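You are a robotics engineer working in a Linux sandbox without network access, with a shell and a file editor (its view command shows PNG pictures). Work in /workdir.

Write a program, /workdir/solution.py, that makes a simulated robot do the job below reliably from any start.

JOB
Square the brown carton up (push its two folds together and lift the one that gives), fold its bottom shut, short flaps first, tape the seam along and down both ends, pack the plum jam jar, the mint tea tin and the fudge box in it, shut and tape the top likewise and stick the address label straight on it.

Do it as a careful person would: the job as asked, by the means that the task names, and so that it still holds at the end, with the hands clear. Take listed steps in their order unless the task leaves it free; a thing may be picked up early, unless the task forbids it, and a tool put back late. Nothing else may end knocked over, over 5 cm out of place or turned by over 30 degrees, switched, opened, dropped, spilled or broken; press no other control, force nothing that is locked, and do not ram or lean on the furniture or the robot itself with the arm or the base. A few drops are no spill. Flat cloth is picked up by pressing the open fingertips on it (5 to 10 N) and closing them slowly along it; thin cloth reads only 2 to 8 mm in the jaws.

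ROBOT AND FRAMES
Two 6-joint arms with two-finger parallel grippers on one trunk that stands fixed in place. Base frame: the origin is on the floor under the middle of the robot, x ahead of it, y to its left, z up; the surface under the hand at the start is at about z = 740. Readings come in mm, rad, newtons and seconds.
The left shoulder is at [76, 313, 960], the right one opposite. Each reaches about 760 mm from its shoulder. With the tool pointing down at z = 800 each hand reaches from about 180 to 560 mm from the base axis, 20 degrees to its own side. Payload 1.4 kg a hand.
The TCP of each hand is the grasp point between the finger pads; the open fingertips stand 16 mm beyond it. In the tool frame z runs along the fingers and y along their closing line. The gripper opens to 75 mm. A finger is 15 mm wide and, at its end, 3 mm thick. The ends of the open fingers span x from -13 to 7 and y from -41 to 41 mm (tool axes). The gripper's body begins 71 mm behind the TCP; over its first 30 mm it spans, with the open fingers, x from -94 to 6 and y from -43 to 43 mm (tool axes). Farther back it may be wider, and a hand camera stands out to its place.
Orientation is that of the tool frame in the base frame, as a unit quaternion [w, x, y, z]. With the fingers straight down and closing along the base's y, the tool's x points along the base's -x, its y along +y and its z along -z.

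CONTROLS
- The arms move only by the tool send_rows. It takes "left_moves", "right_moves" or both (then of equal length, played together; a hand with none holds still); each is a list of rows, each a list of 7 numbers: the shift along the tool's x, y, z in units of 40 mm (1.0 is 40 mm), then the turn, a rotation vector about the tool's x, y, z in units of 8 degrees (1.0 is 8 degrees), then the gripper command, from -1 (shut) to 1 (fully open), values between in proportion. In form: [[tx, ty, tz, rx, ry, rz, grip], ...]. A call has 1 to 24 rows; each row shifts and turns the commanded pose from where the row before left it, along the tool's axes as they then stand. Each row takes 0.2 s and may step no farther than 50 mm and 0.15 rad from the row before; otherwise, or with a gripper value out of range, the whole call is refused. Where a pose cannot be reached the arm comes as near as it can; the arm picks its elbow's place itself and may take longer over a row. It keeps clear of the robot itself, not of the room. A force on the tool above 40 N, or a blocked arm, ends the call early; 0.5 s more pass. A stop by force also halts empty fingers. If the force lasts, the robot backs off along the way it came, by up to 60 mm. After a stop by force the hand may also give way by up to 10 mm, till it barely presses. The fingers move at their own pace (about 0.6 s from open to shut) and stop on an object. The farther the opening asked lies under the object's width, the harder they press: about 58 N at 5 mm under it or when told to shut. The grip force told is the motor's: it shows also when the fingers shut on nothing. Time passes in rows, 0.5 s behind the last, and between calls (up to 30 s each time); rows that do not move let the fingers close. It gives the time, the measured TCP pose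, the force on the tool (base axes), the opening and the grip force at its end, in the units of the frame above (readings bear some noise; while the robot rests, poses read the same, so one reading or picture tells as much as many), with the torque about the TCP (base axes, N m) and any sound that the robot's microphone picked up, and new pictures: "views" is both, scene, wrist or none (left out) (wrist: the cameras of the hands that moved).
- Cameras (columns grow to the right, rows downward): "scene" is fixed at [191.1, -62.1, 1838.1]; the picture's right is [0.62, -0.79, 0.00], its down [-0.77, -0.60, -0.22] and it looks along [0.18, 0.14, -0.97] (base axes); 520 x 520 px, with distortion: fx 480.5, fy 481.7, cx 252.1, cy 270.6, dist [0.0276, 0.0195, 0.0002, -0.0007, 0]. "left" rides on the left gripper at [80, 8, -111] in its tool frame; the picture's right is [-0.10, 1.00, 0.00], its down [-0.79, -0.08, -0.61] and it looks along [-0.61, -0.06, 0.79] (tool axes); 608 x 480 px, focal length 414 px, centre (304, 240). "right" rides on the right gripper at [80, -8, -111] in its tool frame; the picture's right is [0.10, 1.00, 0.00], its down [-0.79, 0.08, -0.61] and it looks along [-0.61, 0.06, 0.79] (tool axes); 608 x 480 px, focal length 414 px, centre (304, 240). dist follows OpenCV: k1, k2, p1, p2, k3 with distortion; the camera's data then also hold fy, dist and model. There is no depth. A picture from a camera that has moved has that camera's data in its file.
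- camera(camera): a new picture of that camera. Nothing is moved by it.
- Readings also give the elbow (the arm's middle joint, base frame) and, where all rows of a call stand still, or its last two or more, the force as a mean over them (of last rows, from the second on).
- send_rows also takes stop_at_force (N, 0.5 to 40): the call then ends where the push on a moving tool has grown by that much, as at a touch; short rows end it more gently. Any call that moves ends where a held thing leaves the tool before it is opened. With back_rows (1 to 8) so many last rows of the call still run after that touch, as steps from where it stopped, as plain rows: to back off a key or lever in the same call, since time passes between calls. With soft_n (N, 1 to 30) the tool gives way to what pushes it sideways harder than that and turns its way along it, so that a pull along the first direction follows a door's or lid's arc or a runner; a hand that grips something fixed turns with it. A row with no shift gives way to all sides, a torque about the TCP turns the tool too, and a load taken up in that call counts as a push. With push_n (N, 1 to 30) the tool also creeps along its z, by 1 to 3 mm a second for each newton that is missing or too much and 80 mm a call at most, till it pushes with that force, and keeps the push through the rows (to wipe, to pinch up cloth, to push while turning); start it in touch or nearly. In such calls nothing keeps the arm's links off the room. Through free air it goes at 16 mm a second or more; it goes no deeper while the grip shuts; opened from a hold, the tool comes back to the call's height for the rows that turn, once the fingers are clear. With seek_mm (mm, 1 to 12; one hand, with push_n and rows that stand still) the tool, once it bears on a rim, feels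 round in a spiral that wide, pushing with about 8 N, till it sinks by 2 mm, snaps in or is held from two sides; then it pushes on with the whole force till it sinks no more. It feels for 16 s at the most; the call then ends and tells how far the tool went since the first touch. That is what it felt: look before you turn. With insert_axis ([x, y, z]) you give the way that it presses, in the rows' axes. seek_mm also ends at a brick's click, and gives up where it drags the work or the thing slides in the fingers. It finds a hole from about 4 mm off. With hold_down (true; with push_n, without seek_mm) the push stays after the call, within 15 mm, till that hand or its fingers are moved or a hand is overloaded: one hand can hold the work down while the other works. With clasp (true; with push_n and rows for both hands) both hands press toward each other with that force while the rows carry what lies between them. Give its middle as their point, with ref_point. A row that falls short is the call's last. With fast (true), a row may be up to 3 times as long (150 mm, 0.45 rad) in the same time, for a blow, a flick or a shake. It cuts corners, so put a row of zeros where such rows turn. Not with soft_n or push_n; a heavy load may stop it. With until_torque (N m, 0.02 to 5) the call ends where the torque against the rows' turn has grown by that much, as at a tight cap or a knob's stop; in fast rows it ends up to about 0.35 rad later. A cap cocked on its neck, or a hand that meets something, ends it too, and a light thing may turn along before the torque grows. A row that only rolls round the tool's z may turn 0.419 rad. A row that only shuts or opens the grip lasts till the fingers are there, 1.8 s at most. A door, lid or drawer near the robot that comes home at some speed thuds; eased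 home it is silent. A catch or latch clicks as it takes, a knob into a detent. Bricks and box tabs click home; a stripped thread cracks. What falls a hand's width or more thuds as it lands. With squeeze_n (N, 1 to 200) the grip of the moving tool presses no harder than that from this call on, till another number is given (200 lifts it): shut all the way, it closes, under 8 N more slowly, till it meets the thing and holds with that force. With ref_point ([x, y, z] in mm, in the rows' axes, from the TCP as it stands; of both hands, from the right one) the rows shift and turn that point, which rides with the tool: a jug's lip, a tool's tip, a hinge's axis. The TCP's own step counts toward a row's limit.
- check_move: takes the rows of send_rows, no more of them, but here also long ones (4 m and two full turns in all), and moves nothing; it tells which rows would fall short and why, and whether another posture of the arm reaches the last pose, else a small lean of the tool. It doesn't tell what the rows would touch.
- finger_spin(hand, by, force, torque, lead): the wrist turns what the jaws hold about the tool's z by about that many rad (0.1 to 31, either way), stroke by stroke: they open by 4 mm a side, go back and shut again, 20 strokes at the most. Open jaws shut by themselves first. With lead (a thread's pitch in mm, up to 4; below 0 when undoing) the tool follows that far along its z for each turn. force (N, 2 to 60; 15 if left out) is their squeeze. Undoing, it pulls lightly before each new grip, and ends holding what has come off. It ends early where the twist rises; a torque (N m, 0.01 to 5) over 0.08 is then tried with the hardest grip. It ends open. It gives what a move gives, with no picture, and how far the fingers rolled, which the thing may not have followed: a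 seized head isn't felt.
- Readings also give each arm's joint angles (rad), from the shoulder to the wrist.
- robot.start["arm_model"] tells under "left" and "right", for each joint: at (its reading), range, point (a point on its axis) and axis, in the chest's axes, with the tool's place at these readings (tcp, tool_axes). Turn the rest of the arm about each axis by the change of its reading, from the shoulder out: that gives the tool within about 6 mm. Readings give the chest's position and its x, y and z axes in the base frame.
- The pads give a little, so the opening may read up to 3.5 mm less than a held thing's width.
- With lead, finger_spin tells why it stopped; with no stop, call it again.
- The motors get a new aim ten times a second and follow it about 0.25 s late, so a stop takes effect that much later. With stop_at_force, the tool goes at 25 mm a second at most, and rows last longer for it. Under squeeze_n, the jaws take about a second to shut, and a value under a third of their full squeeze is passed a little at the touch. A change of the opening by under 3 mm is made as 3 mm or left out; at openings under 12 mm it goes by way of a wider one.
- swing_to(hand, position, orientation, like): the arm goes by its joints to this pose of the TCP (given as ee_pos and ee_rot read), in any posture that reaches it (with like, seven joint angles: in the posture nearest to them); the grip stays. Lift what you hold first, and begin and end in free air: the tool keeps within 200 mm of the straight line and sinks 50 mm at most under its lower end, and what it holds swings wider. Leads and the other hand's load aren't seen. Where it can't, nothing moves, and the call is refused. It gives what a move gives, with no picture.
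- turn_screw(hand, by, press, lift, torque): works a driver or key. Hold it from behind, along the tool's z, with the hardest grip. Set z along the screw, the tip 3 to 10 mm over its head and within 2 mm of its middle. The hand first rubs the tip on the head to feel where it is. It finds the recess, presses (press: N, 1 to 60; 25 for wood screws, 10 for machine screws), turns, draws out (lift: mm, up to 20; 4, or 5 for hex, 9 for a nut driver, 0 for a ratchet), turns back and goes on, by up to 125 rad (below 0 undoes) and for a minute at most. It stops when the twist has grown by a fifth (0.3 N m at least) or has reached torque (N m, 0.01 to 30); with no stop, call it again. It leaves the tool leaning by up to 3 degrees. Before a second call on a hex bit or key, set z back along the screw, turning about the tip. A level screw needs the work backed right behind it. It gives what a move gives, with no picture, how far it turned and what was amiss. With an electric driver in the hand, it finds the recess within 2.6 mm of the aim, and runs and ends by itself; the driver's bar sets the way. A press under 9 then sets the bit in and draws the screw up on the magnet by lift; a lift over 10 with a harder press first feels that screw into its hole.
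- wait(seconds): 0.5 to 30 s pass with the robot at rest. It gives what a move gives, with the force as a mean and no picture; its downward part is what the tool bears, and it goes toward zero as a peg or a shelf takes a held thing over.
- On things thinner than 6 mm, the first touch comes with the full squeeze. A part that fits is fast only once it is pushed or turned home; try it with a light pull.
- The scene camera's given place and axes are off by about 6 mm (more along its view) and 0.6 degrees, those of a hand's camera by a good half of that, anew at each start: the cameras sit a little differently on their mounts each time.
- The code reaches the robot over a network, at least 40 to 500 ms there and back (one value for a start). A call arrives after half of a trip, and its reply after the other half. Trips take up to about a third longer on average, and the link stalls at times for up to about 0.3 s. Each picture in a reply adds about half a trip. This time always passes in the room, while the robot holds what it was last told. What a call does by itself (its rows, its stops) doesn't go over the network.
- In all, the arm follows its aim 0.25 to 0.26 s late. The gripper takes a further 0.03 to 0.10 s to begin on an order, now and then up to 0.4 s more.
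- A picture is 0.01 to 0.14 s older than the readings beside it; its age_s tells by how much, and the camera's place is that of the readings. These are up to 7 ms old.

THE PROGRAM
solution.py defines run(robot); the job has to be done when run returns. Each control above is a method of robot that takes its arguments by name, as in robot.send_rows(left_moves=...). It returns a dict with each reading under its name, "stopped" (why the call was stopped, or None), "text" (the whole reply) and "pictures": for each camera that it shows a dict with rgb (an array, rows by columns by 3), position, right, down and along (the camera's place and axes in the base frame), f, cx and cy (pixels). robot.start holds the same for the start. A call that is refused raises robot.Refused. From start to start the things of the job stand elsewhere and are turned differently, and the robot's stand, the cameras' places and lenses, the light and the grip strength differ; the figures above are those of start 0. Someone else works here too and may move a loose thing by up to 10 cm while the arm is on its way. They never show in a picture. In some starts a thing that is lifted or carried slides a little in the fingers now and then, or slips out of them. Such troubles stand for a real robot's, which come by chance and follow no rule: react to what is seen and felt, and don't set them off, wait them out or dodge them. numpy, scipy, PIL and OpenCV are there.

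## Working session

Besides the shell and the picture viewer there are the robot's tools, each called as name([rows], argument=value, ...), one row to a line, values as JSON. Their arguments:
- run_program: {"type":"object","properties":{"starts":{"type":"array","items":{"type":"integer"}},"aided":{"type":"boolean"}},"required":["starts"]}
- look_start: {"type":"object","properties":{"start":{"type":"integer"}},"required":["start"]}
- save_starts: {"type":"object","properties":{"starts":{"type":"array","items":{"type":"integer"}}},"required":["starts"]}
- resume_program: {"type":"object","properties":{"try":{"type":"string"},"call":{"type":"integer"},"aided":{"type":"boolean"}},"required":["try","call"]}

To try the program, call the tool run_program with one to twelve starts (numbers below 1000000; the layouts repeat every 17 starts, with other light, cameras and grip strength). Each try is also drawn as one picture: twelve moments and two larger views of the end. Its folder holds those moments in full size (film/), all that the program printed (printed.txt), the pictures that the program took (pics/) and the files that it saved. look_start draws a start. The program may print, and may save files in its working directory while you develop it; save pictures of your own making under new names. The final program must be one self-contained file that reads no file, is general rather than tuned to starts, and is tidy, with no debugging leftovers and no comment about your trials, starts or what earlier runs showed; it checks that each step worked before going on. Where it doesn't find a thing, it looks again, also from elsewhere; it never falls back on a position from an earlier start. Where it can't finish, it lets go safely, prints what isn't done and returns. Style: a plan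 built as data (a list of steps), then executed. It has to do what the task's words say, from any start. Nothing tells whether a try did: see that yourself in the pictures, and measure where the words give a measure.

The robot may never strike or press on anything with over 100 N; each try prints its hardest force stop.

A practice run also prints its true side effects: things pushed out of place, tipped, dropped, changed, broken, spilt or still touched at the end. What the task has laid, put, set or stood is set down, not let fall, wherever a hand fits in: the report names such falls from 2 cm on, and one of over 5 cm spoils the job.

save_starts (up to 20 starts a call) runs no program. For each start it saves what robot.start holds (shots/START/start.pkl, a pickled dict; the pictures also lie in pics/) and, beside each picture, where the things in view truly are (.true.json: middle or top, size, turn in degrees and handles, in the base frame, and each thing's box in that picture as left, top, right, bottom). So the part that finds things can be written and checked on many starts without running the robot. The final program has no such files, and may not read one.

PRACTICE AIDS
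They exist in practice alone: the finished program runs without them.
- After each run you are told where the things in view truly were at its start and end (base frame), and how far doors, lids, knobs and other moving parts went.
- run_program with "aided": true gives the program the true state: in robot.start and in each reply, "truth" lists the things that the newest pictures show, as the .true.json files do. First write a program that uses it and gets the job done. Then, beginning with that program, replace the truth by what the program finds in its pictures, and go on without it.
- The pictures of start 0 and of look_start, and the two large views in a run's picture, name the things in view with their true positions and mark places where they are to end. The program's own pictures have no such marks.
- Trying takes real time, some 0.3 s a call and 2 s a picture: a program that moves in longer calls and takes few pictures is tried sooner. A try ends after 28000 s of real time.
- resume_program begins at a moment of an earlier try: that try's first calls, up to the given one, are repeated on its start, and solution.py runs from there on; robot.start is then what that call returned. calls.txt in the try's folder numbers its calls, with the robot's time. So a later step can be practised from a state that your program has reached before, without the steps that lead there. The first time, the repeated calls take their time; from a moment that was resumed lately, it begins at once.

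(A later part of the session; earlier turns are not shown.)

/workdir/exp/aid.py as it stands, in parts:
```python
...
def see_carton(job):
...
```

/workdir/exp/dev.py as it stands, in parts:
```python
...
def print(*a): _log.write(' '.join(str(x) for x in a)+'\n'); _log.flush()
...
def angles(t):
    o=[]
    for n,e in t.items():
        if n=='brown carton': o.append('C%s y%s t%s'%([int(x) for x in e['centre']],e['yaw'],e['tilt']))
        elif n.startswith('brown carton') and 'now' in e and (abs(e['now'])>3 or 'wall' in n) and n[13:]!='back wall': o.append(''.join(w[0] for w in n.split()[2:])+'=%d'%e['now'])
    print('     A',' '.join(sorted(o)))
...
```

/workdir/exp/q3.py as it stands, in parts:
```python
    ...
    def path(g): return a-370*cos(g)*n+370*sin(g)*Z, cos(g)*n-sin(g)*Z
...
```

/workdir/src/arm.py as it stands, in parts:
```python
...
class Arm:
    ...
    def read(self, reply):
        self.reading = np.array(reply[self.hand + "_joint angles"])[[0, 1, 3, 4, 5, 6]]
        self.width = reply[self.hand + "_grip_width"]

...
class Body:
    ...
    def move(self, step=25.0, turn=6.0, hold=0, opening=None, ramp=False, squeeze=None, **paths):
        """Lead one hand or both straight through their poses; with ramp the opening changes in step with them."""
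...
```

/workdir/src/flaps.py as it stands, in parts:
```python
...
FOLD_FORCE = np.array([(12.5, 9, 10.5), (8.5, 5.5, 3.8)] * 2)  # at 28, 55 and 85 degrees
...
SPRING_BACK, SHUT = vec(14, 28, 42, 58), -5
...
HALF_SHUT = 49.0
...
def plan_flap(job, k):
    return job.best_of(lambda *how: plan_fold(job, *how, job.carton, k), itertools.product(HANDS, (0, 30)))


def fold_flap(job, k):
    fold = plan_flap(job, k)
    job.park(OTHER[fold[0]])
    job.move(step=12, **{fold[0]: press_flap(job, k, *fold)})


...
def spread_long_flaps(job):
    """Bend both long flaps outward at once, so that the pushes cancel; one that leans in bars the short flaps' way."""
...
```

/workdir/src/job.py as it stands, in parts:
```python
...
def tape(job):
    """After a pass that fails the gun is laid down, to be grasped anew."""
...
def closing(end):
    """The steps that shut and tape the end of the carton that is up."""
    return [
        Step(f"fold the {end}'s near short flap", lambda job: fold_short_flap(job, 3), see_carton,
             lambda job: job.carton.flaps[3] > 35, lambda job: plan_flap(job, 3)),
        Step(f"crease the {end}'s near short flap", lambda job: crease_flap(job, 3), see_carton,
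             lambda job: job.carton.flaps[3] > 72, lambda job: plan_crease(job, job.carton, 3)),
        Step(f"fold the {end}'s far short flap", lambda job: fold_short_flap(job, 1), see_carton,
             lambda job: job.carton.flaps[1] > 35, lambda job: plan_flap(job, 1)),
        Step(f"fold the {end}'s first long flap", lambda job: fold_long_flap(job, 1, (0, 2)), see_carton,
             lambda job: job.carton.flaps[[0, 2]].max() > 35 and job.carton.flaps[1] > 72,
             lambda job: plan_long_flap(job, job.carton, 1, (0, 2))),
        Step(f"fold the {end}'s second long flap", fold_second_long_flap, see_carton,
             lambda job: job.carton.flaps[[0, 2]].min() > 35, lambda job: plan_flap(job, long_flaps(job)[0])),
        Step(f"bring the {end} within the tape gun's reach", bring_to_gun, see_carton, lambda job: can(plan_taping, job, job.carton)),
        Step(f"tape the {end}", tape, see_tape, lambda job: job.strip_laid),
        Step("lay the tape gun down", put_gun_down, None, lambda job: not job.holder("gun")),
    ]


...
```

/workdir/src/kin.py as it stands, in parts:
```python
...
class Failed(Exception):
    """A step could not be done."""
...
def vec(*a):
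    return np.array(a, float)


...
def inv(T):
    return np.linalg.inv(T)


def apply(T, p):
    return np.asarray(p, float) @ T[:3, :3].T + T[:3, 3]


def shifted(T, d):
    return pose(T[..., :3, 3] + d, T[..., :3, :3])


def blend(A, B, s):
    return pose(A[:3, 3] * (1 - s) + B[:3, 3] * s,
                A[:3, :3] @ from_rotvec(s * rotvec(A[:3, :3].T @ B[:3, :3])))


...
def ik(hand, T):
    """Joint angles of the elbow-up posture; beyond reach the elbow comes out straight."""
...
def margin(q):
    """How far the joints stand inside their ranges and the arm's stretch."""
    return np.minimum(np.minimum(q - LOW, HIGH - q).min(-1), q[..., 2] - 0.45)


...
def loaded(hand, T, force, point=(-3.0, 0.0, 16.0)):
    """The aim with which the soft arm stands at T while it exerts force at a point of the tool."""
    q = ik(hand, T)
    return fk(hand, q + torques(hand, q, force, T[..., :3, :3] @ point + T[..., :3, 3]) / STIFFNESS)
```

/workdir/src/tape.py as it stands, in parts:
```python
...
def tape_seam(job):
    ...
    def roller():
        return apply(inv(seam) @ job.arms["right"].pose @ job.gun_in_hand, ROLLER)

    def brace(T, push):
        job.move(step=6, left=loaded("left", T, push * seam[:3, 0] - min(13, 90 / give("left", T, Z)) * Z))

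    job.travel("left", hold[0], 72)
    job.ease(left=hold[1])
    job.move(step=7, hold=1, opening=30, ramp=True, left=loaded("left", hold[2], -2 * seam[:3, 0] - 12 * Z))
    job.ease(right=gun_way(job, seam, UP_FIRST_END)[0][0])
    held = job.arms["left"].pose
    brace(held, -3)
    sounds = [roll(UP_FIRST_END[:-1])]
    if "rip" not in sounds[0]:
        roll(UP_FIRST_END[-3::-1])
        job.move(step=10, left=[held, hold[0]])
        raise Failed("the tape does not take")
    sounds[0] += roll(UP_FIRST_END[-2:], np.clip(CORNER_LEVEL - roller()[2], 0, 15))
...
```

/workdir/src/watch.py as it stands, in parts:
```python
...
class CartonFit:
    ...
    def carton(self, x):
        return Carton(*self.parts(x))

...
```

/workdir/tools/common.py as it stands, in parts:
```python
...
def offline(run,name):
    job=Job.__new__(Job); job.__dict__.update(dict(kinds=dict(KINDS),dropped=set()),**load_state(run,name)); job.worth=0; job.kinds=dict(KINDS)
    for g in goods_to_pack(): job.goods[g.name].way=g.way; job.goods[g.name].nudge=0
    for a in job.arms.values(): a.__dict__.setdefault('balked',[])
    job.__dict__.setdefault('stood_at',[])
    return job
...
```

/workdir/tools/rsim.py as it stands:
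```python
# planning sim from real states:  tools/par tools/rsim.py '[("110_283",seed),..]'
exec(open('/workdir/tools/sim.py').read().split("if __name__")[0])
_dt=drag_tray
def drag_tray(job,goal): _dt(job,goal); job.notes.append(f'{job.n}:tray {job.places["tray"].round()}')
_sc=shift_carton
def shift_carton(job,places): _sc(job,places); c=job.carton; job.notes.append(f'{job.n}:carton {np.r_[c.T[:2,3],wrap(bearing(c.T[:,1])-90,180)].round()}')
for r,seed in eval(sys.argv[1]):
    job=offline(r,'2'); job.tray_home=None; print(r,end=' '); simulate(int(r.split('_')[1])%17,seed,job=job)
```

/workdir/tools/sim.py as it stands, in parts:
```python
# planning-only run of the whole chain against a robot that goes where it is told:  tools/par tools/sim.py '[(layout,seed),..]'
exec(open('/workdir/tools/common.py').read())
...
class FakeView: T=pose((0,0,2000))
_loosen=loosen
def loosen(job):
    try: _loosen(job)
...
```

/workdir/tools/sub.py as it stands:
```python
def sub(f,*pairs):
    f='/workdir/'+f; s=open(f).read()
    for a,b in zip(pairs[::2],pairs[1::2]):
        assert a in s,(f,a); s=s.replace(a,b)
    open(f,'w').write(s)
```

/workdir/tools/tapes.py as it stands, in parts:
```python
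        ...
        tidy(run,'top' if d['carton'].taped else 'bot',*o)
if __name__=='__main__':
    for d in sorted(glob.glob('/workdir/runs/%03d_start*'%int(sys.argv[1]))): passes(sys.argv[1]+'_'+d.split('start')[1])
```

```bash
cd /workdir && sed -n '/^-- 8 /,/^-- 15/p' runs/120_start417/out.txt | cut -c1-150; awk '$1>=280 && $1<=293 && $2!~/^look/' runs/120_start417/trace.txt | cut -c1-160; cat src/flaps.py
```

```text
-- 8 fold the bottom's near short flap
     184 [430 18 866] y-13 sh88 [-2 0 0 54]
== mark 9 call 184 t 470.3 real 811
-- 9 crease the bottom's near short flap
  STOP 191 stopped in row 4 (left hand): the held thing left the tool; the commanded pose is now the measured one
     202 [431 23 866] y-10 sh88 [-1 0 0 89]
== mark 10 call 202 t 505.3 real 851
-- 10 fold the bottom's far short flap
     218 [439 20 866] y-10 sh87 [-2 55 0 88]
     235 [507 38 866] y-52 sh90 [-1 54 -2 89]
     251 [508 38 866] y-51 sh90 [ 0 56 0 89]
== mark 11 call 251 t 625.0 real 1004
-- 11 fold the bottom's first long flap
     275 [508 38 866] y-52 sh90 [-1 87 46 90]
== mark 12 call 275 t 684.5 real 1089
-- 12 fold the bottom's second long flap
  NOTE 289 the right wrist leant on something, up to 7 N
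     298 [491 1 866] y-28 sh92 [ 0 81 27 89]
-- 11 fold the bottom's first long flap
     321 [491 -2 866] y-27 sh91 [ 0 86 50 89]
== mark 12 call 321 t 802.3 real 1256
-- 12 fold the bottom's second long flap
     344 [503 7 866] y-31 sh90 [47 86 52 89]
== mark 13 call 344 t 860.2 real 1338
-- 13 bring the bottom within the tape gun's reach
     363 [423 44 866] y-14 sh90 [45 87 51 88]
== mark 14 call 363 t 908.6 real 1399
-- 14 tape the bottom
     gun [0. 0. 0.] err [-0.7  0.7 -1.6]
  NOTE 424 heard: snap
     432 [421 45 866] y-15 sh90 [89 89 90 89]
== mark 15 call 432 t 1076.5 real 1692
-- 15 lay the tape gun down
280 fold_long_flap:1857 t701 l [539.4 68.9 962.7] F[-0.4 0.6 0.3] w0
281 fold_long_flap:1858 t706 l [535.2 68.4 921.7] F[ -0.7 -2. -11.6] w0
282 follow:752 t710 r [ 415.8 8.8 1049.5] F[1.3 1.8 0.2] w30
283 press_flap:1812 t712 r [ 417.6 9.6 1032.3] F[ 0.4 0.9 -0. ] w30
284 press_flap:1812 t713 r [ 415.7 9.8 1021. ] F[0. 0. 0.1] w30
285 press_flap:1812 t714 r [ 416. 10.6 1016.6] F[ 0.4 0.3 -0. ] w30
286 press_flap:1821 t720 r [466.2 34.1 945.2] F[-0.8 0.6 -1.9] w30
287 let_go:1851 t723 l [513.8 96.9 987.5] F[ 0. -0.4 0.2] w0
288 follow:752 t726 l [ 299.4 352.2 1080.5] F[ 2.5 -0.8 -1.7] w0
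289 press_flap:1830 t729 r [479.3 56.2 960.6] F[-0.8 -0.7 -8.3] w30
290 fold_long_flap:1859 t734 r [ 434.8 24.3 1054.2] F[1. 1.5 0.6] w30
291 follow:752 t738 r [ 313.5 -346.4 1079.4] F[-1.3 0. 0.3] w0

# ---------------------------------------------------------------- folding the flaps

FOLD_FORCE = np.array([(12.5, 9, 10.5), (8.5, 5.5, 3.8)] * 2)  # at 28, 55 and 85 degrees
FOLD_TO = vec(90, 104, 90, 104)
PUSH_RADIUS = vec(60, 56, 60, 56)
SPRING_BACK, SHUT = vec(14, 28, 42, 58), -5
STRADDLE, CREASE_DEPTH, CREASE_TO = 64.0, 34.0, 168.0
HALF_SHUT = 49.0
CATCH_ANGLE = 41.0  # from here on a long flap keeps the short ones down


def folded(carton, angles):
    """The carton with flaps at these angles; a short flap wedges it square as it goes in."""
    flaps = carton.flaps.copy()
    flaps[list(angles)] = list(angles.values())
    slack = np.clip((80 - flaps[[1, 3]].max()) / max(80 - carton.flaps[[1, 3]].max(), 1), 0.3, 1)
    return Carton(carton.T, 90 + (carton.shear - 90) * slack, flaps)


def pinches(along, slant, side, depth=22):
    """Grasps of a flap, in its frame."""
    return pose(np.c_[along, 0 * along - BOARD / 2, 0 * along + FLAP - depth], ry(slant) @ rz(side) @ FINGERS_DOWN)


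def finger_edges(opening):
    """Both ends of each edge of the fingers' front parts, one finger after the other."""
    end = np.array([(6.5, 0, 15.5), (6.5, 3, 15.5), (-5.5, 3, 15.5), (-5.5, 0, 15.5)]) + opening / 2 * Y
    root = np.array([(6.5, 0, -40), (6.5, 20, -40), (-57, 20, -40), (-57, 0, -40)]) + opening / 2 * Y
    edges = np.array([np.vstack([end, end]), np.vstack([np.roll(end, 1, 0), root])])
    return np.hstack([edges, edges * vec(1, -1, 1)])


def underside(R, opening, inward):
    """The fingers' lowest corner, and the height of their underside over it at every 2 mm inward from there."""
    edges = finger_edges(opening)
    toe = edges[0, (edges[0] @ R[:, 2, :, None])[..., 0].argmin(1)]
    a, b = (edges[:, None] - toe[:, None]) @ np.swapaxes(R, 1, 2)
    share = (np.arange(0, 25, 2)[:, None, None] - a @ inward) / ((b - a) @ inward + 1e-9)
    return toe, np.where(abs(share - 0.5) <= 0.501, a[..., 2] + share * (b - a)[..., 2], 99).min(-1).T


def plan_fold(job, hand, opening, carton, k, places=(-30, 0, 30), holder=None):
    """A hand's way with a flap: it bears down on the flap's edge, so that the table holds the carton, then on its face."""
    start = carton.flaps[k]
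    angles = np.r_[start, start, start + (FOLD_TO[k] - start) * np.linspace(0, 1, 10) ** 1.2, FOLD_TO[k] - SPRING_BACK]
    stages = [folded(carton, {k: a}) for a in angles]
    faces = np.array([c.frames()[4 + k] for c in stages])
    poses = tip_at(apply(faces[0], FLAP * Z), ATTITUDES)
    sink = give(hand, poses, Z) * FOLD_FORCE[k, 0]
    usable = (margin(ik(hand, poses)) > 0) & (sink < 90)
    if not usable.any():
        raise Cramped(f"the {hand} hand does not reach the flap")
    attitudes = ATTITUDES[usable]
    toe, heights = underside(attitudes, opening, carton.frames()[k, :3, 1])
    slopes = np.minimum(np.degrees(np.arctan(np.diff(heights) / 2)), 90 - start)
    ledge = np.cumprod(slopes <= 40, 1)
    half = ledge.sum(1) // 2 * 2
    rating = (12 - half) / 6 + np.maximum((slopes * ledge).max(1) - 20, 0) / 20 + sink[usable] / 120
    tilt, along, n = grid((-20, 0, 20), places, np.flatnonzero((half >= 6) & (heights.min(1) > -0.1)))
    n = n.astype(int)
    R = np.stack([from_rotvec(np.outer(tilt * np.clip(a / 90, 0, 1), faces[0, :3, 0])) @ attitudes[n] for a in angles], 1)
    over, under = half[n, None], heights[n, half[n] // 2, None]
    on_face = np.clip((np.maximum.accumulate(angles) - 74) / (FOLD_TO[k] - 78), 0, 1) if start < 66 else np.ones(len(angles))
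    radius = (FLAP - over * sin(angles) - under * cos(angles)) * (1 - on_face) + PUSH_RADIUS[k] * on_face
    radius -= (np.maximum.accumulate(angles) - angles) / 8
    edges = np.linspace(*finger_edges(opening), 9).reshape(-1, 3)
    edges = (edges - toe[n, None])[:, None] @ (np.swapaxes(R, -1, -2) @ faces[:, :3, :3])
    stand_off = np.maximum(np.where(edges[..., 2] < FLAP - radius[..., None], edges[..., 1], 0).max(-1),
                           (over * cos(angles) - under * sin(angles)) * (1 - on_face))
    spots = np.stack(np.broadcast_arrays(along[:, None], -BOARD - stand_off, radius), -1)
    paths = faces @ pose(spots) @ turned(np.swapaxes(faces[:, :3, :3], 1, 2) @ R) @ pose(-toe[n, None])
    paths[:, :2] = shifted(paths[:, :2], np.outer((40, 8), Z))
    cost = rating[n] + abs(tilt) / 100 + abs(along) / 150 + stand_off[:, SHUT] / 12
    cost += np.sum(((stand_off < 0.5) & (angles < 68))[:, :SHUT], 1) / 2
    avoid = [c.shapes(but=(4 + k,) if k % 2 else (4, 5, 6, 7) if a > 60 else (4 + k, 5, 7)) for c, a in zip(stages, angles)]
    gone = body(OTHER[hand], PARKED, 0)
    others = [holder if a < CATCH_ANGLE + 10 and holder is not None else gone for a in np.maximum.accumulate(angles)]
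    return hand, opening, job.best(hand, paths, opening, cost, want=10, avoid=avoid, others=others, but=("carton",)), angles


def plan_crease(job, carton, k):
    """The jaws go down astride a short wall, the inner finger taking the flap along, and pinch the fold."""
    def plan(hand, tilt):
        along, slant, side = grid(range(-48, 49, 8), range(-50, 51, 5), (0, 180))
        R = rx(-tilt) @ ry(slant) @ rz(side) @ FINGERS_DOWN
        across = rx(-tilt) @ Y
        inner = np.array([(0, 44, 85), (0, 44, 42), (0, 36, -26), CREASE_DEPTH * vec(0, sin(CREASE_TO), cos(CREASE_TO))])
        narrow = max(inner[-1] @ across, 6) + 2 * BOARD
        way = inner - np.outer((STRADDLE, STRADDLE, STRADDLE, narrow - 2 * BOARD), across) / 2
        paths = carton.frames()[k] @ tip_at(way + HALF_DEPTH[k] * Z + along[:, None, None] * X, R[:, None])
        cost = abs(along) / 150 + abs(slant) / 100 + abs(tilt) / 40
        avoid = [carton.shapes(but=(k, 4 + k))] * 4
        return hand, narrow, job.best(hand, paths, STRADDLE - 10, cost, want=18, avoid=avoid, but=("arm", "carton"))

    return job.best_of(plan, itertools.product(HANDS, range(-8, 33, 8)))


def plan_hold_down(job, hand, carton, held, k, aside):
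    """A fingertip's way to press a half open flap down and to leave it as long flap k comes."""
    angles = np.linspace(carton.flaps[held], min(FOLD_TO[held], 94), 4)[[0, 0, 0, 1, 2, 3, 3, 3]]
    faces = np.array([folded(carton, {held: a}).frames()[4 + held] for a in angles])
    along, n = grid((-36, -24, -12, 0, 12, 24, 36), np.flatnonzero(LEAN <= 60))
    R = ATTITUDES[n.astype(int), None]
    spots = carried(faces, np.c_[along, 0 * along - BOARD, 0 * along + 52]).swapaxes(0, 1)
    paths = touch_at(spots + np.outer((50, 8, 0, 0, 0, 0, 20, 35), Z), -faces[:, :3, 1], R)
    paths = paths @ pose(np.outer((25, 0, 0, 0, 0, 0, 10, 50), -Z))
    standing_by = carton.shapes(but=(4 + held,) if held % 2 else (4 + held, 5, 7))
    coming = [folded(carton, {k: a}).shapes()[4 + k] for a in (30, 48, 65)]
    cost = abs(along) / 200 + aside * (1 - SIDE[hand] * R[:, 0, 1, 2])
    return job.best(hand, paths, 0, cost, want=20, avoid=[standing_by] * 5 + [standing_by + coming] * 3,
                    also=[[folded(carton, {held: a}).shapes()[4 + held]] for a in angles], but=("arm", "carton"))


def plan_long_flap(job, carton, held, longs):
    def plan(aside, hand, k):
        hold = plan_hold_down(job, OTHER[hand], carton, held, k, aside)
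        holder = body(OTHER[hand], ik(OTHER[hand], hold[[5, 7]]), 0).reshape(-1, 4)
        places = np.sign(carton.frames()[k, :3, 0] @ carton.frames()[held, :3, 1]) * vec(30, 55, 75) if held % 2 else (-30, 0, 30)
        return k, hold, job.best_of(lambda opening: plan_fold(job, hand, opening, folded(carton, {held: 90}), k, places, holder), zip((0, 30)))

    return job.best_of(plan, itertools.product((0.5, 2, 0), HANDS, longs), 2 * len(longs))


def press_flap(job, k, hand, opening, path, angles, pause=None):
    """Press a flap shut, harder where it resists; pause is called when it has come to CATCH_ANGLE."""
    job.travel(hand, path[0], opening)
    job.ease(**{hand: path[1]})
    forces = np.interp(angles, (28, 55, 85), FOLD_FORCE[k]) * np.clip((angles - angles[0] + 8) / (max(angles[0], 0) + 8), 0, 1)
    forces[SHUT + 1:] = forces[SHUT] * vec(0.5, 0.25, 0, 0)
    toe = finger_edges(opening)[0]
    toe = toe[apply(path[2], toe)[:, 2].argmin()]
    heights = carried(path[2:SHUT + 1], toe)[:, 2]
    first, middle = 2, max(np.abs(angles[:SHUT] - CATCH_ANGLE).argmin(), 2)
    for scale in (1, 1.2, 1.4):
        pressing = np.array([loaded(hand, T, -scale * force * Z) for T, force in zip(path, forces)])
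        job.move(step=7, hold=1, **{hand: pressing[first:middle + 1]})
        first, reached = middle, np.interp(-apply(job.arms[hand].pose, toe)[2], -heights, angles[2:SHUT + 1])
        if reached > CATCH_ANGLE - 10:
            break
    if reached < CATCH_ANGLE - 22:
        job.move(step=10, **{hand: [*pressing[middle:1:-1], path[1], path[0]]})
        raise Failed("the flap does not give")
    if pause:
        pause()
    job.move(step=6, hold=1, **{hand: pressing[middle + 1:SHUT + 1]})
    job.expect(folded(job.carton, {k: HALF_SHUT}))
    return [*pressing[SHUT + 1:], shifted(path[-1], 60 * Z)]


def plan_flap(job, k):
    return job.best_of(lambda *how: plan_fold(job, *how, job.carton, k), itertools.product(HANDS, (0, 30)))


def fold_flap(job, k):
    fold = plan_flap(job, k)
    job.park(OTHER[fold[0]])
    job.move(step=12, **{fold[0]: press_flap(job, k, *fold)})


def fold_long_flap(job, held, longs):
    """Fold one of the long flaps, while the other hand holds down a flap that has sprung half open, and with it the carton."""
    k, hold, fold = plan_long_flap(job, job.carton, held, longs)
    holder = OTHER[fold[0]]

    def let_go():
        job.move(step=14, **{holder: hold[-2:]})
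        job.things["carton"] += folded(job.carton, {k: CATCH_ANGLE + 10}).shapes()[4 + k:5 + k]
        job.park(holder)

    job.park(fold[0])
    job.travel(holder, hold[0], 0)
    job.ease(**{holder: hold[1]})
    job.move(step=7, hold=1, **{holder: loaded(holder, hold[2:6], np.outer(np.linspace(0, FOLD_FORCE[held, 2], 4), -Z))})
    job.move(step=12, **{fold[0]: press_flap(job, k, *fold, let_go)})
    job.expect(folded(job.carton, {1: 84}))


def crease_flap(job, k):
    """A flap springs back by nearly half, so one that is pinched flat against its wall stays shut."""
    hand, narrow, path = plan_crease(job, job.carton, k)
    job.park(OTHER[hand])
    job.travel(hand, path[0], STRADDLE)
    job.ease(**{hand: path[1]})
    job.move(step=8, hold=1, **{hand: loaded(hand, path[2], -2 * Z)})
    job.move(step=2, hold=1, opening=narrow, ramp=True, squeeze=200, **{hand: path[3]})
    job.move(step=2.5, hold=1, opening=STRADDLE, ramp=True, **{hand: path[2]})
    job.move(step=14, **{hand: path[0]})
    job.expect(folded(job.carton, {k: 88}))


def plan_spreading(job, carton, bend):
    """Each hand's way from within against the long flap on its side, and the direction in which it pushes."""
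    ways = {}
    for hand, k in zip(HANDS, (2, 0) if carton.T[1, 1] > 0 else (0, 2)):
        stages = [folded(carton, {k: carton.flaps[k] + a}) for a in (12, 12, 0, -bend / 2, -bend)]
        faces = np.array([c.frames()[4 + k] for c in stages])
        along, n = grid((-40, 0, 40), np.flatnonzero(LEAN <= 50))
        spots = carried(faces, np.c_[along, 0 * along, 0 * along + FLAP - 18]).swapaxes(0, 1)
        paths = touch_at(spots + np.outer((55, 0, 0, 0, 0), Z), faces[:, :3, 1], ATTITUDES[n.astype(int), None])
        other = body("left", ik("left", ways["left"][0]), 0).reshape(-1, 4) if ways else None
        ways[hand] = job.best(hand, paths, 0, abs(along) / 60, also=[c.shapes() for c in (carton, carton, *stages[2:])], other=other,
                              but=("carton",) if ways else ("arm", "carton")), -carton.frames()[k, :3, 1]
    return ways


def spread_long_flaps(job):
    """Bend both long flaps outward at once, so that the pushes cancel; one that leans in bars the short flaps' way."""
    lean = max(job.carton.flaps[[0, 2]].max(), 3)
    ways = plan_spreading(job, job.carton, 14 + 1.8 * lean)
    job.reach({h: P[0] for h, (P, _) in ways.items()}, 0)
    job.ease(**{h: P[1] for h, (P, _) in ways.items()})
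    pushing = {h: loaded(h, P[2:], np.outer((0, 5, 6), out)) for h, (P, out) in ways.items()}
    job.move(step=6, hold=4, **pushing)
    job.move(step=10, **{h: [*pushing[h][1::-1], *P[1::-1]] for h, (P, _) in ways.items()})
    job.expect(folded(job.carton, {k: job.carton.flaps[k] - lean - 2 for k in (0, 2)}))
```

```bash
cd /workdir && awk '$1>=203 && $1<=256 && $2!~/^look/ && $2!~/^follow/' runs/120_start417/trace.txt | cut -c1-160; cat exp/aid.py | sed -n 50,120p; sed -n '/^def run/,$p' exp/dev.py
```

```text
205 press_flap:1812 t518 r [ 546.7 -42. 1014.4] F[-2.3 -0.2 0.2] w30
206 press_flap:1812 t519 r [ 544.6 -42.6 1012.4] F[0.2 0.4 0.4] w30
207 press_flap:1812 t520 r [ 543.9 -42. 1003.9] F[0.8 0.4 0.3] w30
208 press_flap:1821 t525 r [498.2 -31.5 980.7] F[-1.7 -0.6 -5.5] w30
209 press_flap:1830 t528 r [473.5 -29.3 912.8] F[ 0.4 -0.5 -3.4] w30
222 spread_long_flaps:1896 t564 l [ 448.1 80.8 1006.1] F[ 0.3 -0. 0.1] w0 r [ 457.1 -47.2 1002.8] F[ 0.2 -0.1 -0.2] w0
223 spread_long_flaps:1896 t565 l [448.5 80.4 989.5] F[ 0.2 -0. 0. ] w0 r [460.3 -45.9 988.9] F[ 0.4 0. -0.9] w0
224 spread_long_flaps:1896 t567 l [448.9 80.7 973.3] F[-0.2 0. -0.1] w0 r [462.4 -39.8 988.4] F[ 0.6 -0.4 -2.9] w0
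225 spread_long_flaps:1898 t571 l [451.2 141.4 978.7] F[0.9 0.5 0. ] w0 r [ 450.3 -103. 950.6] F[-0.7 0. 2.1] w0
226 spread_long_flaps:1899 t574 l [ 447. 80.9 1028.9] F[ 1. -0.1 -0. ] w0 r [ 458.2 -56.2 1007. ] F[-0.8 0.1 3.1] w0
238 press_flap:1812 t603 r [559.5 -17.8 991.3] F[-0. 0. -0.1] w30
239 press_flap:1812 t604 r [560.2 -17.2 985.4] F[ 0.8 0.3 -0.4] w30
240 press_flap:1812 t605 r [560.5 -18.4 972.6] F[-0.2 0.2 0.2] w30
241 press_flap:1821 t606 r [558.7 -15.1 964.1] F[ 0. -0.3 0.1] w30
242 press_flap:1830 t611 r [553.6 -10.1 916.3] F[ 0.3 -0.2 -2.7] w30
243 fold_flap:1842 t615 r [ 574.6 -35.9 1037.2] F[ 0. -0.2 0.1] w30
254 fold_long_flap:1857 t640 r [544.8 -30.6 982.3] F[ 0.1 -0.3 0.5] w0
255 fold_long_flap:1857 t642 r [545.7 -24.7 965.2] F[ 0.3 -0.3 0.4] w0
256 fold_long_flap:1857 t643 r [545.4 -21.8 948.8] F[ 0. -0.3 0.3] w0
    if p is None or name not in job.places: return ''
    e=job.places[name]-p; e[2]=wrap(e[2],180)*(name not in(JAR,TIN)); return e
def _logged(f):
    def g(job,*a,**k):
        r=f(job,*a,**k); name=[x for x in a if isinstance(x,str) and x in KINDS][0]
        if f.__name__=='locate' and len(a[1])<5: keep(job,'locate',views=a[1],name=name,truth=all_truth(job),ok=r,centre=a[2])
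        e=miss(job,name)
        if not r or len(e) and abs(e).max()>4: print('    ',job.robot.n,f.__name__,name,r,job.places.get(name),'err',e)
        return r
    return g
locate,see_near=_logged(locate),_logged(see_near)
_look=Body.look
def look(job,camera):
    v=_look(job,camera); job.robot.views=job.robot.__dict__.get('views',[])[-4:]+[v]; return v
Body.look=look
_see_carton,_see_gun,_see_goods,_shows=see_carton,see_gun_in_hand,see_goods_in_hand,tape_shows
def see_carton(job):
    if job.seen is job.carton and job.seen_at==job.moves: return
    e,n0,before=job.carton,job.robot.n,job.seen
    try: _see_carton(job)
    except Failed: keep(job,'lost',views=job.robot.views,expected=e,seen=before,truth=recent_truth(job,job.robot.n-n0)); raise
    t=recent_truth(job,job.robot.n-n0); c=job.carton; o=''; true=None
    try:
        true=carton_of(job,t); d=(c.T[:3,3]-true.T[:3,3]); o=' | err %.0f %.0f° sh%.0f fl%s'%(norm(d),gap(c.T,true.T)[1],c.shear-true.shear,(c.flaps-true.flaps)[:4].astype(int))
        if norm(d)<3.5 and gap(c.T,true.T)[1]<2 and abs(c.shear-true.shear)<4 and abs(c.flaps-true.flaps)[:4].max()<6: o=''
    except Exception: pass
    keep(job,'carton',views=job.views,expected=e,seen=before,found=c,true=true,truth=t,holds=job.arms['right'].holds)
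    print('    ',job.robot.n,' '.join(f"{c.T[:3,3].round()} y{wrap(bearing(c.T[:,1])-90,180):.0f} sh{c.shear:.0f} {c.flaps[:4].astype(int)}{o}".replace('.','').split()))
    for n,g in job.goods.items():
        if g.packed and n in t and n in job._what: print('      ',n,apply(inv(c.T),t[n]['centre']),'tilt',t[n].get('tilt'))
def tape_shows(job):
    r=_shows(job)
    if not r: print('     tape does not show')
    return r
def see_gun_in_hand(job):
    T=job.arms['right'].pose; n0=job.robot.n; _see_gun(job); G=T@job.gun_in_hand; t=recent_truth(job,job.robot.n-n0).get('blue tape gun')
    keep(job,'gunheld',views=job.robot.views[-3:],G=G,T=T,truth=t,carton=job.carton)
    if t:
        h,c=apply(inv(G),t['handles'][0][:3]),apply(inv(G),t['centre'])-(93.5,16,0); print('     gun',apply(inv(GUN_AS_TAKEN)@job.gun_in_hand,ROLLER)-ROLLER,'err',c+(c-h)*1.4)
def see_goods_in_hand(job,hand,goods):
    T=job.arms[hand].pose; n0=job.robot.n; F0=T@inv(goods.grasp); _see_goods(job,hand,goods); F=T@inv(goods.grasp); t=recent_truth(job,job.robot.n-n0).get(goods.name)
    keep(job,'goodsheld',views=job.robot.views[-2:],name=goods.name,F=F0,found=F,T=T,truth=t,carton=job.carton); m=goods.size[2]/2*Z
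    if t: print('     held',apply(inv(F0)@F,m)-m,'err',apply(inv(F),t['centre'])-m,'tilt',t.get('tilt'),round(np.degrees(np.arccos(F[2,2]))),'w',job.arms[hand].width)
_feel=Body.feel_down
def feel_down(job,**p):
    r=_feel(job,**p); print('     felt',*[round(apply(T,TOE)[2]-TABLE,1) for T in r.values()]); return r
Body.feel_down=feel_down
_peel=lay_label
def lay_label(job):
    print('     hold',job.label_hold); _peel(job)
_works=works
def works(job,step):
    n=([k for k,p in enumerate(PLAN) if p is step]+[-1])[0]
    if step.look and step.look.__name__=='see_carton': step=step._replace(look=see_carton)
    job._what=step.what; n0=job.robot.n; print(f'-- {n} {step.what}')
    ok=_works(job,step)
    if ok and n>=0:
        job._next=n+1
        if n==1: keep(job,'survey',points=job.points,truth=all_truth(job))
        if job.robot.n>n0: mark(job,str(n+1))
    return ok
def main(job):
    job.sounds=[]
    try: carry_out(job,PLAN[getattr(job,'_next',0):globals().get('LAST',99)]); print('DONE')
    except Failed as e: print('GAVE UP',e); leave_off(job); print('LEFT OFF',job.left[0].what,e)
JOB=Job
def run(robot):
    job=JOB(robot); job.robot=Spy(robot,0); job.robot.job=job
    if RESUME:
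        job.robot.n,d=load_state(*min(RESUME,key=lambda r:abs(call_time(*r)-robot.start['time_s']))); job.__dict__.update(d); job.tray_home=d.get('tray_home'); BASE_SHIFT.update(d['_base'])
        for n,g in getattr(job,"goods",{}).items(): g.nudge=0; g.way=[k for k in goods_to_pack() if k.name==n][0].way
        for a in job.arms.values(): a.__dict__.setdefault('balked',[])
    try: main(job)
    except Exception: print(traceback.format_exc()[-900:])
    finally: pickle.dump(job.robot.log,open('log.pkl','wb'))
JOB=Body
def step(f,job,*a):
    try: return f(job,*a)
    except Failed as e:
        if not globals().get('DRY'): raise
        print('# dry',f.__name__,e)
```

```bash
cd /workdir && cat > /tmp/q.py <<'E'
exec(open('/workdir/tools/common.py').read())
job=offline('120_417','10'); hand,op,path,angles=plan_flap(job,1); k=1
forces = np.interp(angles, (28, 55, 85), FOLD_FORCE[k]) * np.clip((angles - angles[0] + 8) / (max(angles[0], 0) + 8), 0, 1)
forces[SHUT + 1:] = forces[SHUT] * vec(0.5, 0.25, 0, 0)
pressing = np.array([loaded(hand, T, -force * Z) for T, force in zip(path, forces)])
np.set_printoptions(precision=2)
print(hand,margin(ik(hand,pressing)),margin(ik(hand,shifted(path[-1],np.outer((0,20,40,60),Z)))))
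print(ik(hand,shifted(path[-1],np.outer((0,20,40,60),Z))))
E
python3 /tmp/q.py; grep -n "def margin" -A8 src/kin.py; grep -n "def can" -B1 -A10 src/kin.py; grep -n "can(" src/*.py | grep -v "plan\|need_" | cut -c1-170
```

```text
right [0.35 0.51 0.51 0.53 0.5  0.46 0.4  0.36 0.34 0.34 0.34 0.39 0.34 0.36 0.4  0.45] [ 0.45  0.34  0.19 -0.12]
[[0.82 0.83 0.9  1.08 2.59 0.59]
 [0.82 0.85 0.79 1.17 2.59 0.59]
 [0.82 0.89 0.64 1.28 2.59 0.59]
 [0.82 1.   0.33 1.48 2.59 0.59]]
216:def margin(q):
217-    """How far the joints stand inside their ranges and the arm's stretch."""
218-    return np.minimum(np.minimum(q - LOW, HIGH - q).min(-1), q[..., 2] - 0.45)
219-
220-
221-def torques(hand, q, force, point):
222-    _, p, a = chain(hand, q)
223-    lever = (np.asarray(point)[..., None, :] - p) / 1000.0
224-    return np.sum(a * np.cross(lever, np.asarray(force)[..., None, :]), -1)
35-
36:def can(plan, *args):
37-    with contextlib.suppress(Failed):
38-        plan(*args)
39-        return True
40-    return False
41-
42-
43-def vec(*a):
44-    return np.array(a, float)
45-
46-
src/arm.py:164:        if not (can(self.grip, hand, 0, squeeze) and narrowest < arm.width < widest):
src/job.py:260:    if not can(fold_flap, job, k):
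src/job.py:302:        if not can(job.park, hand):
src/job.py:303:            can(job.back_off, hand)
```

```bash
cd /workdir && python3 - <<'E'
exec(open('tools/sub.py').read().split("if __name__")[0])
sub('src/flaps.py','''    return [*pressing[SHUT + 1:], shifted(path[-1], 60 * Z)]
''','''    lifts = shifted(path[-1], np.outer((0, 20, 40, 60), Z))
    return [*pressing[SHUT + 1:], *lifts[margin(ik(hand, lifts)) > 0.05][-1:]]
''')
sub('src/job.py','''        see_carton(job)
        spread_long_flaps(job)
        see_carton(job)
        fold_flap(job, k)
''','''        see_carton(job)
        if job.carton.flaps[k] <= FOLDED:
            spread_long_flaps(job)
            see_carton(job)
            fold_flap(job, k)
''','lambda job: job.carton.flaps[3] > 35,','lambda job: job.carton.flaps[3] > FOLDED,',
'lambda job: job.carton.flaps[1] > 35,','lambda job: job.carton.flaps[1] > FOLDED,',
'job.carton.flaps[[0, 2]].max() > 35 and','job.carton.flaps[[0, 2]].max() > FOLDED and',
'job.carton.flaps[[0, 2]].min() > 35,','job.carton.flaps[[0, 2]].min() > FOLDED,')
sub('src/flaps.py','HALF_SHUT = 49.0\n','FOLDED, HALF_SHUT = 35.0, 49.0  # the least and the usual angle that a folded flap springs back to\n')
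sub('src/tape.py','''    job.move(step=7, hold=1, opening=30, ramp=True, left=loaded("left", hold[2], -2 * seam[:3, 0] - 12 * Z))
''','''    touch = blend(hold[1], hold[2], np.clip((job.carton.flaps[[0, 2]].min() - 55) / 35, 0, 1))
    job.move(step=7, hold=1, opening=30, ramp=True, left=[touch, loaded("left", hold[2], -2 * seam[:3, 0] - 12 * Z)])
    if abs(apply(inv(seam), job.arms["left"].tip)[2]) > 25:
        job.move(step=10, left=[shifted(job.arms["left"].pose, 70 * Z), hold[0]])
        raise Failed("the left hand does not hold the flaps shut")
''')
E
for r in 110 120; do python3 tools/tapes.py $r 2>/dev/null | sed 's/ L \[[^]]*\] / /' | cut -c1-28 | awk '{printf "%s %s %s %s; ",$2,$3,$4,$5}'; echo; done; python3 - <<'E'
import pickle,glob,re
exec(open('/workdir/tools/common.py').read())
E
grep -h "^ *[0-9]* \[" /dev/null; for d in runs/1[12]0_start*; do grep -B1 "^-- \(14\|28\) tape" $d/out.txt >/dev/null; awk '/^ +[0-9]+ \[/{l=$0} /^-- (14|28) /{print l}' $d/out.txt; done | sed 's/.*sh[0-9]* \[\([^]]*\)\].*/\1/' | awk '{m=$1<$3?$1:$3; printf "%d ",m}'
```

```text
bot [75 -1 8]; top [78 -3 7]; bot [77 -6 7]; top [89 -2 6]; bot [75 -2 6]; top [90 -2 6]; bot [78 -1 4]; top [90 -6 5]; bot [80 1 7]; top [91 2 6]; bot [75 -0 5]; top [81 -4 5]; bot [79 7 5]; top [89 1 5]; bot [78 2 3]; top [93 -5 5]; 
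bot [78 -3 4]; top [91 -4 5]; bot [77 1 6]; top [90 -2 6]; top [162 -17 -62]; bot [78 3 5]; top [92 3 5]; bot [88 -3 4]; top [91 -4 5]; bot [80 1 7]; top [92 3 6]; bot [76 0 5]; top [89 -5 5]; bot [77 -0 6]; top [88 2 6]; bot [88 1 4]; top [92 2 4]; bot [88 1 3]; top [91 -1 4]; bot [81 1 5]; top [88 -2 6]; bot [74 3 5]; top [89 4 6]; bot [78 0 3]; top [80 -3 4]; 
46 48 45 47 45 45 46 47 49 48 47 47 42 48 46 45 47 49 45 46 90 48 45 46 48 47 48 45 47 47 46 48 46 48 45 47 47 45 43 46 46 
```

```bash
cd /workdir && tools/b exp/all.py && timeout 300 tools/par tools/rsim.py '[("120_417",0),("120_413",0)]'
```

```text
120_417 L9/0 FAILED 14 41s at [436 -25 -14] 14:!tape>tape_seam the left hand does not hold the 
120_413 L5/0 FAILED 14 43s at [425 21 -20] 13:carton [425 20 -14]; 14:!tape>tape_seam the left hand does not hold the 
```

```bash
cd /workdir && python3 - <<'E'
s=open('tools/sim.py').read()
s=s.replace("_loosen=loosen\n","exec(open('/workdir/src/tape.py').read().replace('.tip)[2]) > 25','.tip)[2]) > 250'))\n_loosen=loosen\n")
open('tools/sim.py','w').write(s)
E
timeout 300 tools/par tools/rsim.py '[("120_417",0),("120_413",0)]'
```

```text
120_417 L9/0 ok 81s 28:brace tr2 m0.69; 28:brace tr-4 m0.68
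120_413 L5/0 ok 80s 13:carton [425 20 -14]; 28:brace tr-3 m0.72
```

run_program(starts=[424,425,426,427,428,429,430,431,432,433,436,438], aided=true)

```text
start 424: the program ran to its end; ended at 1736 s after 726 calls; force stops 0; side effects: none; picture: runs/121_start424/film.png
truly, at the start (base frame, mm): plum jam jar middle [617.0, 356.0, 778.0], turned -118.0 degrees; brown carton inside top [406.0, -4.0, 818.0], turned -93.0 degrees; mint tea tin middle [567.0, 263.0, 779.0], turned -118.0 degrees; fudge box middle [516.0, 348.0, 764.0], turned -116.0 degrees; address label middle [460.0, -367.0, 815.0], turned -88.0 degrees; brown carton back bottom flap middle [355.0, -152.0, 751.0], turned to 0.0 degrees (shut 90.0, open 0.0); brown carton front bottom flap middle [362.0, -2.0, 742.0], turned to 0.0 degrees (shut 90.0, open 0.0); brown carton back wall middle [443.0, -156.0, 751.0], turned to 178.0 degrees (shut 90.0, open 0.0); brown carton left bottom flap middle [367.0, 33.0, 748.0], turned to 0.0 degrees (shut 90.0, open 0.0); brown carton left wall middle [452.0, 29.0, 748.0], turned to 2.0 degrees (shut 90.0, open 0.0); brown carton back top flap middle [532.0, -160.0, 751.0], turned to 0.0 degrees (shut 90.0, open 0.0); brown carton front top flap middle [539.0, -11.0, 742.0], turned to 0.0 degrees (shut 90.0, open 0.0); brown carton left top flap middle [537.0, 25.0, 748.0], turned to 0.0 degrees (shut 90.0, open 0.0); label feeder middle [486.0, -366.0, 777.0], turned -88.0 degrees; gift tray middle [556.0, 326.0, 746.0], turned -118.0 degrees
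truly, at the end (base frame, mm): brown carton middle [459.0, -35.0, 792.0], turned 165.0 degrees; address label middle [467.0, 16.0, 845.0], turned -105.0 degrees; brown carton right top flap middle [405.0, 60.0, 839.0], turned to 90.0 degrees (shut 90.0, open 0.0); brown carton front top flap middle [469.0, 2.0, 843.0], turned to 90.3 degrees (shut 90.0, open 0.0); brown carton back top flap middle [482.0, 78.0, 843.0], turned to 90.3 degrees (shut 90.0, open 0.0); brown carton right wall middle [367.0, 69.0, 792.0], turned to 87.4 degrees (shut 90.0, open 0.0); brown carton back wall middle [492.0, 115.0, 792.0], turned to 92.6 degrees (shut 90.0, open 0.0); brown carton left top flap middle [546.0, 20.0, 839.0], turned to 89.9 degrees (shut 90.0, open 0.0); brown carton left wall middle [584.0, 12.0, 792.0], turned to 87.4 degrees (shut 90.0, open 0.0); label feeder middle [486.0, -366.0, 777.0], turned -88.0 degrees; gift tray middle [556.0, 326.0, 746.0], turned -118.0 degrees
truly, parts that move: brown carton back bottom flap turns from 90 (shut) to 0 (open) degrees: 0 at the start, -9.8 to 90.3 on the way, 90 at the end; brown carton front bottom flap turns from 90 (shut) to 0 (open) degrees: 0 at the start, -1.5 to 90.3 on the way, 90 at the end; brown carton back wall turns from 90 (shut) to 0 (open) degrees: 178 at the start, 45 to 178 on the way, 92.6 at the end; brown carton left bottom flap turns from 90 (shut) to 0 (open) degrees: 0 at the start, 0 to 166.2 on the way, 89.7 at the end; brown carton left wall turns from 90 (shut) to 0 (open) degrees: 2 at the start, 2 to 135 on the way, 87.4 at the end; brown carton back top flap turns from 90 (shut) to 0 (open) degrees: 0 at the start, 0 to 90.3 on the way, 90.3 at the end; brown carton front top flap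 turns from 90 (shut) to 0 (open) degrees: 0 at the start, -3.7 to 90.3 on the way, 90.3 at the end; brown carton left top flap turns from 90 (shut) to 0 (open) degrees: 0 at the start, 0 to 107.3 on the way, 89.9 at the end

start 425: the program ran to its end; ended at 1742 s after 780 calls; force stops 0; side effects: none; picture: runs/121_start425/film.png
truly, at the start (base frame, mm): brown carton middle [376.0, 7.0, 742.0], turned -97.0 degrees; plum jam jar middle [562.0, 210.0, 778.0], turned 177.0 degrees; brown carton inside top [332.0, 12.0, 818.0], turned -97.0 degrees; mint tea tin middle [457.0, 216.0, 779.0], turned 177.0 degrees; fudge box middle [512.0, 298.0, 764.0], turned 179.0 degrees; address label middle [516.0, -343.0, 815.0], turned -106.0 degrees; brown carton back bottom flap middle [269.0, -131.0, 751.0], turned to 0.0 degrees (shut 90.0, open 0.0); brown carton back wall middle [357.0, -142.0, 751.0], turned to 178.0 degrees (shut 90.0, open 0.0); brown carton back top flap middle [445.0, -153.0, 751.0], turned to 0.0 degrees (shut 90.0, open 0.0); brown carton front bottom flap middle [288.0, 18.0, 742.0], turned to 0.0 degrees (shut 90.0, open 0.0); brown carton left bottom flap middle [296.0, 52.0, 748.0], turned to 0.0 degrees (shut 90.0, open 0.0); brown carton left wall middle [381.0, 41.0, 748.0], turned to 2.0 degrees (shut 90.0, open 0.0); gift tray middle [509.0, 253.0, 746.0], turned 177.0 degrees; brown carton front top flap middle [464.0, -5.0, 742.0], turned to 0.0 degrees (shut 90.0, open 0.0); brown carton left top flap middle [465.0, 31.0, 748.0], turned to 0.0 degrees (shut 90.0, open 0.0); label feeder middle [541.0, -350.0, 777.0], turned -106.0 degrees
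truly, at the end (base frame, mm): brown carton middle [501.0, 88.0, 792.0], turned -20.0 degrees; address label middle [470.0, -14.0, 845.0], turned -110.0 degrees; brown carton left top flap middle [409.0, 41.0, 839.0], turned to 90.0 degrees (shut 90.0, open 0.0); brown carton back top flap middle [468.0, -23.0, 843.0], turned to 90.3 degrees (shut 90.0, open 0.0); brown carton front top flap middle [489.0, 52.0, 843.0], turned to 90.3 degrees (shut 90.0, open 0.0); brown carton left wall middle [373.0, 52.0, 792.0], turned to 87.8 degrees (shut 90.0, open 0.0); brown carton back wall middle [455.0, -58.0, 792.0], turned to 92.2 degrees (shut 90.0, open 0.0); brown carton right top flap middle [547.0, -11.0, 839.0], turned to 90.0 degrees (shut 90.0, open 0.0); brown carton left bottom flap middle [409.0, 41.0, 745.0], turned to 89.7 degrees (shut 90.0, open 0.0); gift tray middle [509.0, 253.0, 746.0], turned 177.0 degrees; brown carton right wall middle [584.0, -23.0, 792.0], turned to 87.8 degrees (shut 90.0, open 0.0); label feeder middle [541.0, -350.0, 777.0], turned -106.0 degrees
truly, parts that move: brown carton back bottom flap turns from 90 (shut) to 0 (open) degrees: 0 at the start, -11.4 to 90.3 on the way, 90 at the end; brown carton back wall turns from 90 (shut) to 0 (open) degrees: 178 at the start, 45 to 178 on the way, 92.2 at the end; brown carton back top flap turns from 90 (shut) to 0 (open) degrees: 0 at the start, -3 to 90.3 on the way, 90.3 at the end; brown carton front bottom flap turns from 90 (shut) to 0 (open) degrees: 0 at the start, 0 to 90.3 on the way, 90 at the end; brown carton left bottom flap turns from 90 (shut) to 0 (open) degrees: 0 at the start, -0.2 to 110.5 on the way, 89.7 at the end; brown carton left wall turns from 90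 (shut) to 0 (open) degrees: 2 at the start, 2 to 135 on the way, 87.8 at the end; brown carton front top flap turns from 90 (shut) to 0 (open) degrees: 0 at the start, -0.4 to 90.3 on the way, 90.3 at the end; brown carton left top flap turns from 90 (shut) to 0 (open) degrees: 0 at the start, 0 to 161.7 on the way, 90 at the end

start 426: the program ran to its end; ended at 1596 s after 735 calls; force stops 0; side effects: none; picture: runs/121_start426/film.png
truly, at the start (base frame, mm): brown carton middle [375.0, 33.0, 742.0], turned -79.0 degrees; plum jam jar middle [619.0, 331.0, 778.0], turned -176.0 degrees; brown carton inside top [331.0, 24.0, 818.0], turned -79.0 degrees; mint tea tin middle [515.0, 325.0, 779.0], turned -176.0 degrees; fudge box middle [559.0, 413.0, 764.0], turned -174.0 degrees; address label middle [470.0, -307.0, 815.0], turned -81.0 degrees; brown carton front bottom flap middle [287.0, 16.0, 742.0], turned to 0.0 degrees (shut 90.0, open 0.0); brown carton back bottom flap middle [317.0, -131.0, 751.0], turned to 0.0 degrees (shut 90.0, open 0.0); brown carton left bottom flap middle [284.0, 51.0, 748.0], turned to 0.0 degrees (shut 90.0, open 0.0); brown carton right bottom flap middle [327.0, -165.0, 744.0], turned to -0.0 degrees (shut 90.0, open 0.0); brown carton back wall middle [404.0, -114.0, 751.0], turned to 178.0 degrees (shut 90.0, open 0.0); brown carton left wall middle [368.0, 67.0, 748.0], turned to 2.0 degrees (shut 90.0, open 0.0); brown carton right wall middle [411.0, -149.0, 744.0], turned to 2.0 degrees (shut 90.0, open 0.0); brown carton front top flap middle [462.0, 50.0, 742.0], turned to 0.0 degrees (shut 90.0, open 0.0); brown carton left top flap middle [451.0, 84.0, 748.0], turned to 0.0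 degrees (shut 90.0, open 0.0); brown carton back top flap middle [491.0, -97.0, 751.0], turned to 0.0 degrees (shut 90.0, open 0.0)
truly, at the end (base frame, mm): brown carton middle [466.0, 110.0, 792.0], turned -15.0 degrees; address label middle [443.0, 14.0, 845.0], turned -106.0 degrees; brown carton left top flap middle [377.0, 56.0, 839.0], turned to 90.0 degrees (shut 90.0, open 0.0); brown carton back top flap middle [439.0, -2.0, 843.0], turned to 90.3 degrees (shut 90.0, open 0.0); brown carton front top flap middle [455.0, 74.0, 843.0], turned to 90.3 degrees (shut 90.0, open 0.0); brown carton left wall middle [339.0, 66.0, 792.0], turned to 88.3 degrees (shut 90.0, open 0.0); brown carton back wall middle [429.0, -39.0, 792.0], turned to 91.7 degrees (shut 90.0, open 0.0); brown carton right top flap middle [518.0, 15.0, 839.0], turned to 89.9 degrees (shut 90.0, open 0.0); label feeder middle [495.0, -303.0, 777.0], turned -81.0 degrees; brown carton right wall middle [555.0, 6.0, 792.0], turned to 88.3 degrees (shut 90.0, open 0.0); gift tray middle [562.0, 368.0, 746.0], turned -176.0 degrees
truly, parts that move: brown carton front bottom flap turns from 90 (shut) to 0 (open) degrees: 0 at the start, 0 to 90.3 on the way, 90.2 at the end; brown carton back bottom flap turns from 90 (shut) to 0 (open) degrees: 0 at the start, -11 to 90.3 on the way, 90 at the end; brown carton left bottom flap turns from 90 (shut) to 0 (open) degrees: 0 at the start, 0 to 105.4 on the way, 89.8 at the end; brown carton right bottom flap turns from 90 (shut) to 0 (open) degrees: -0 at the start, -0 to 162.7 on the way, 89.7 at the end; brown carton back wall turns from 90 (shut) to 0 (open) degrees: 178 at the start, 45 to 178 on the way, 91.7 at the end; brown carton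 left wall turns from 90 (shut) to 0 (open) degrees: 2 at the start, 2 to 135 on the way, 88.3 at the end; brown carton right wall turns from 90 (shut) to 0 (open) degrees: 2 at the start, 2 to 135 on the way, 88.3 at the end; brown carton front top flap turns from 90 (shut) to 0 (open) degrees: 0 at the start, -0.7 to 90.3 on the way, 90.3 at the end

start 427: the program ran to its end; ended at 1951 s after 799 calls; force stops 0; side effects: none; picture: runs/121_start427/film.png
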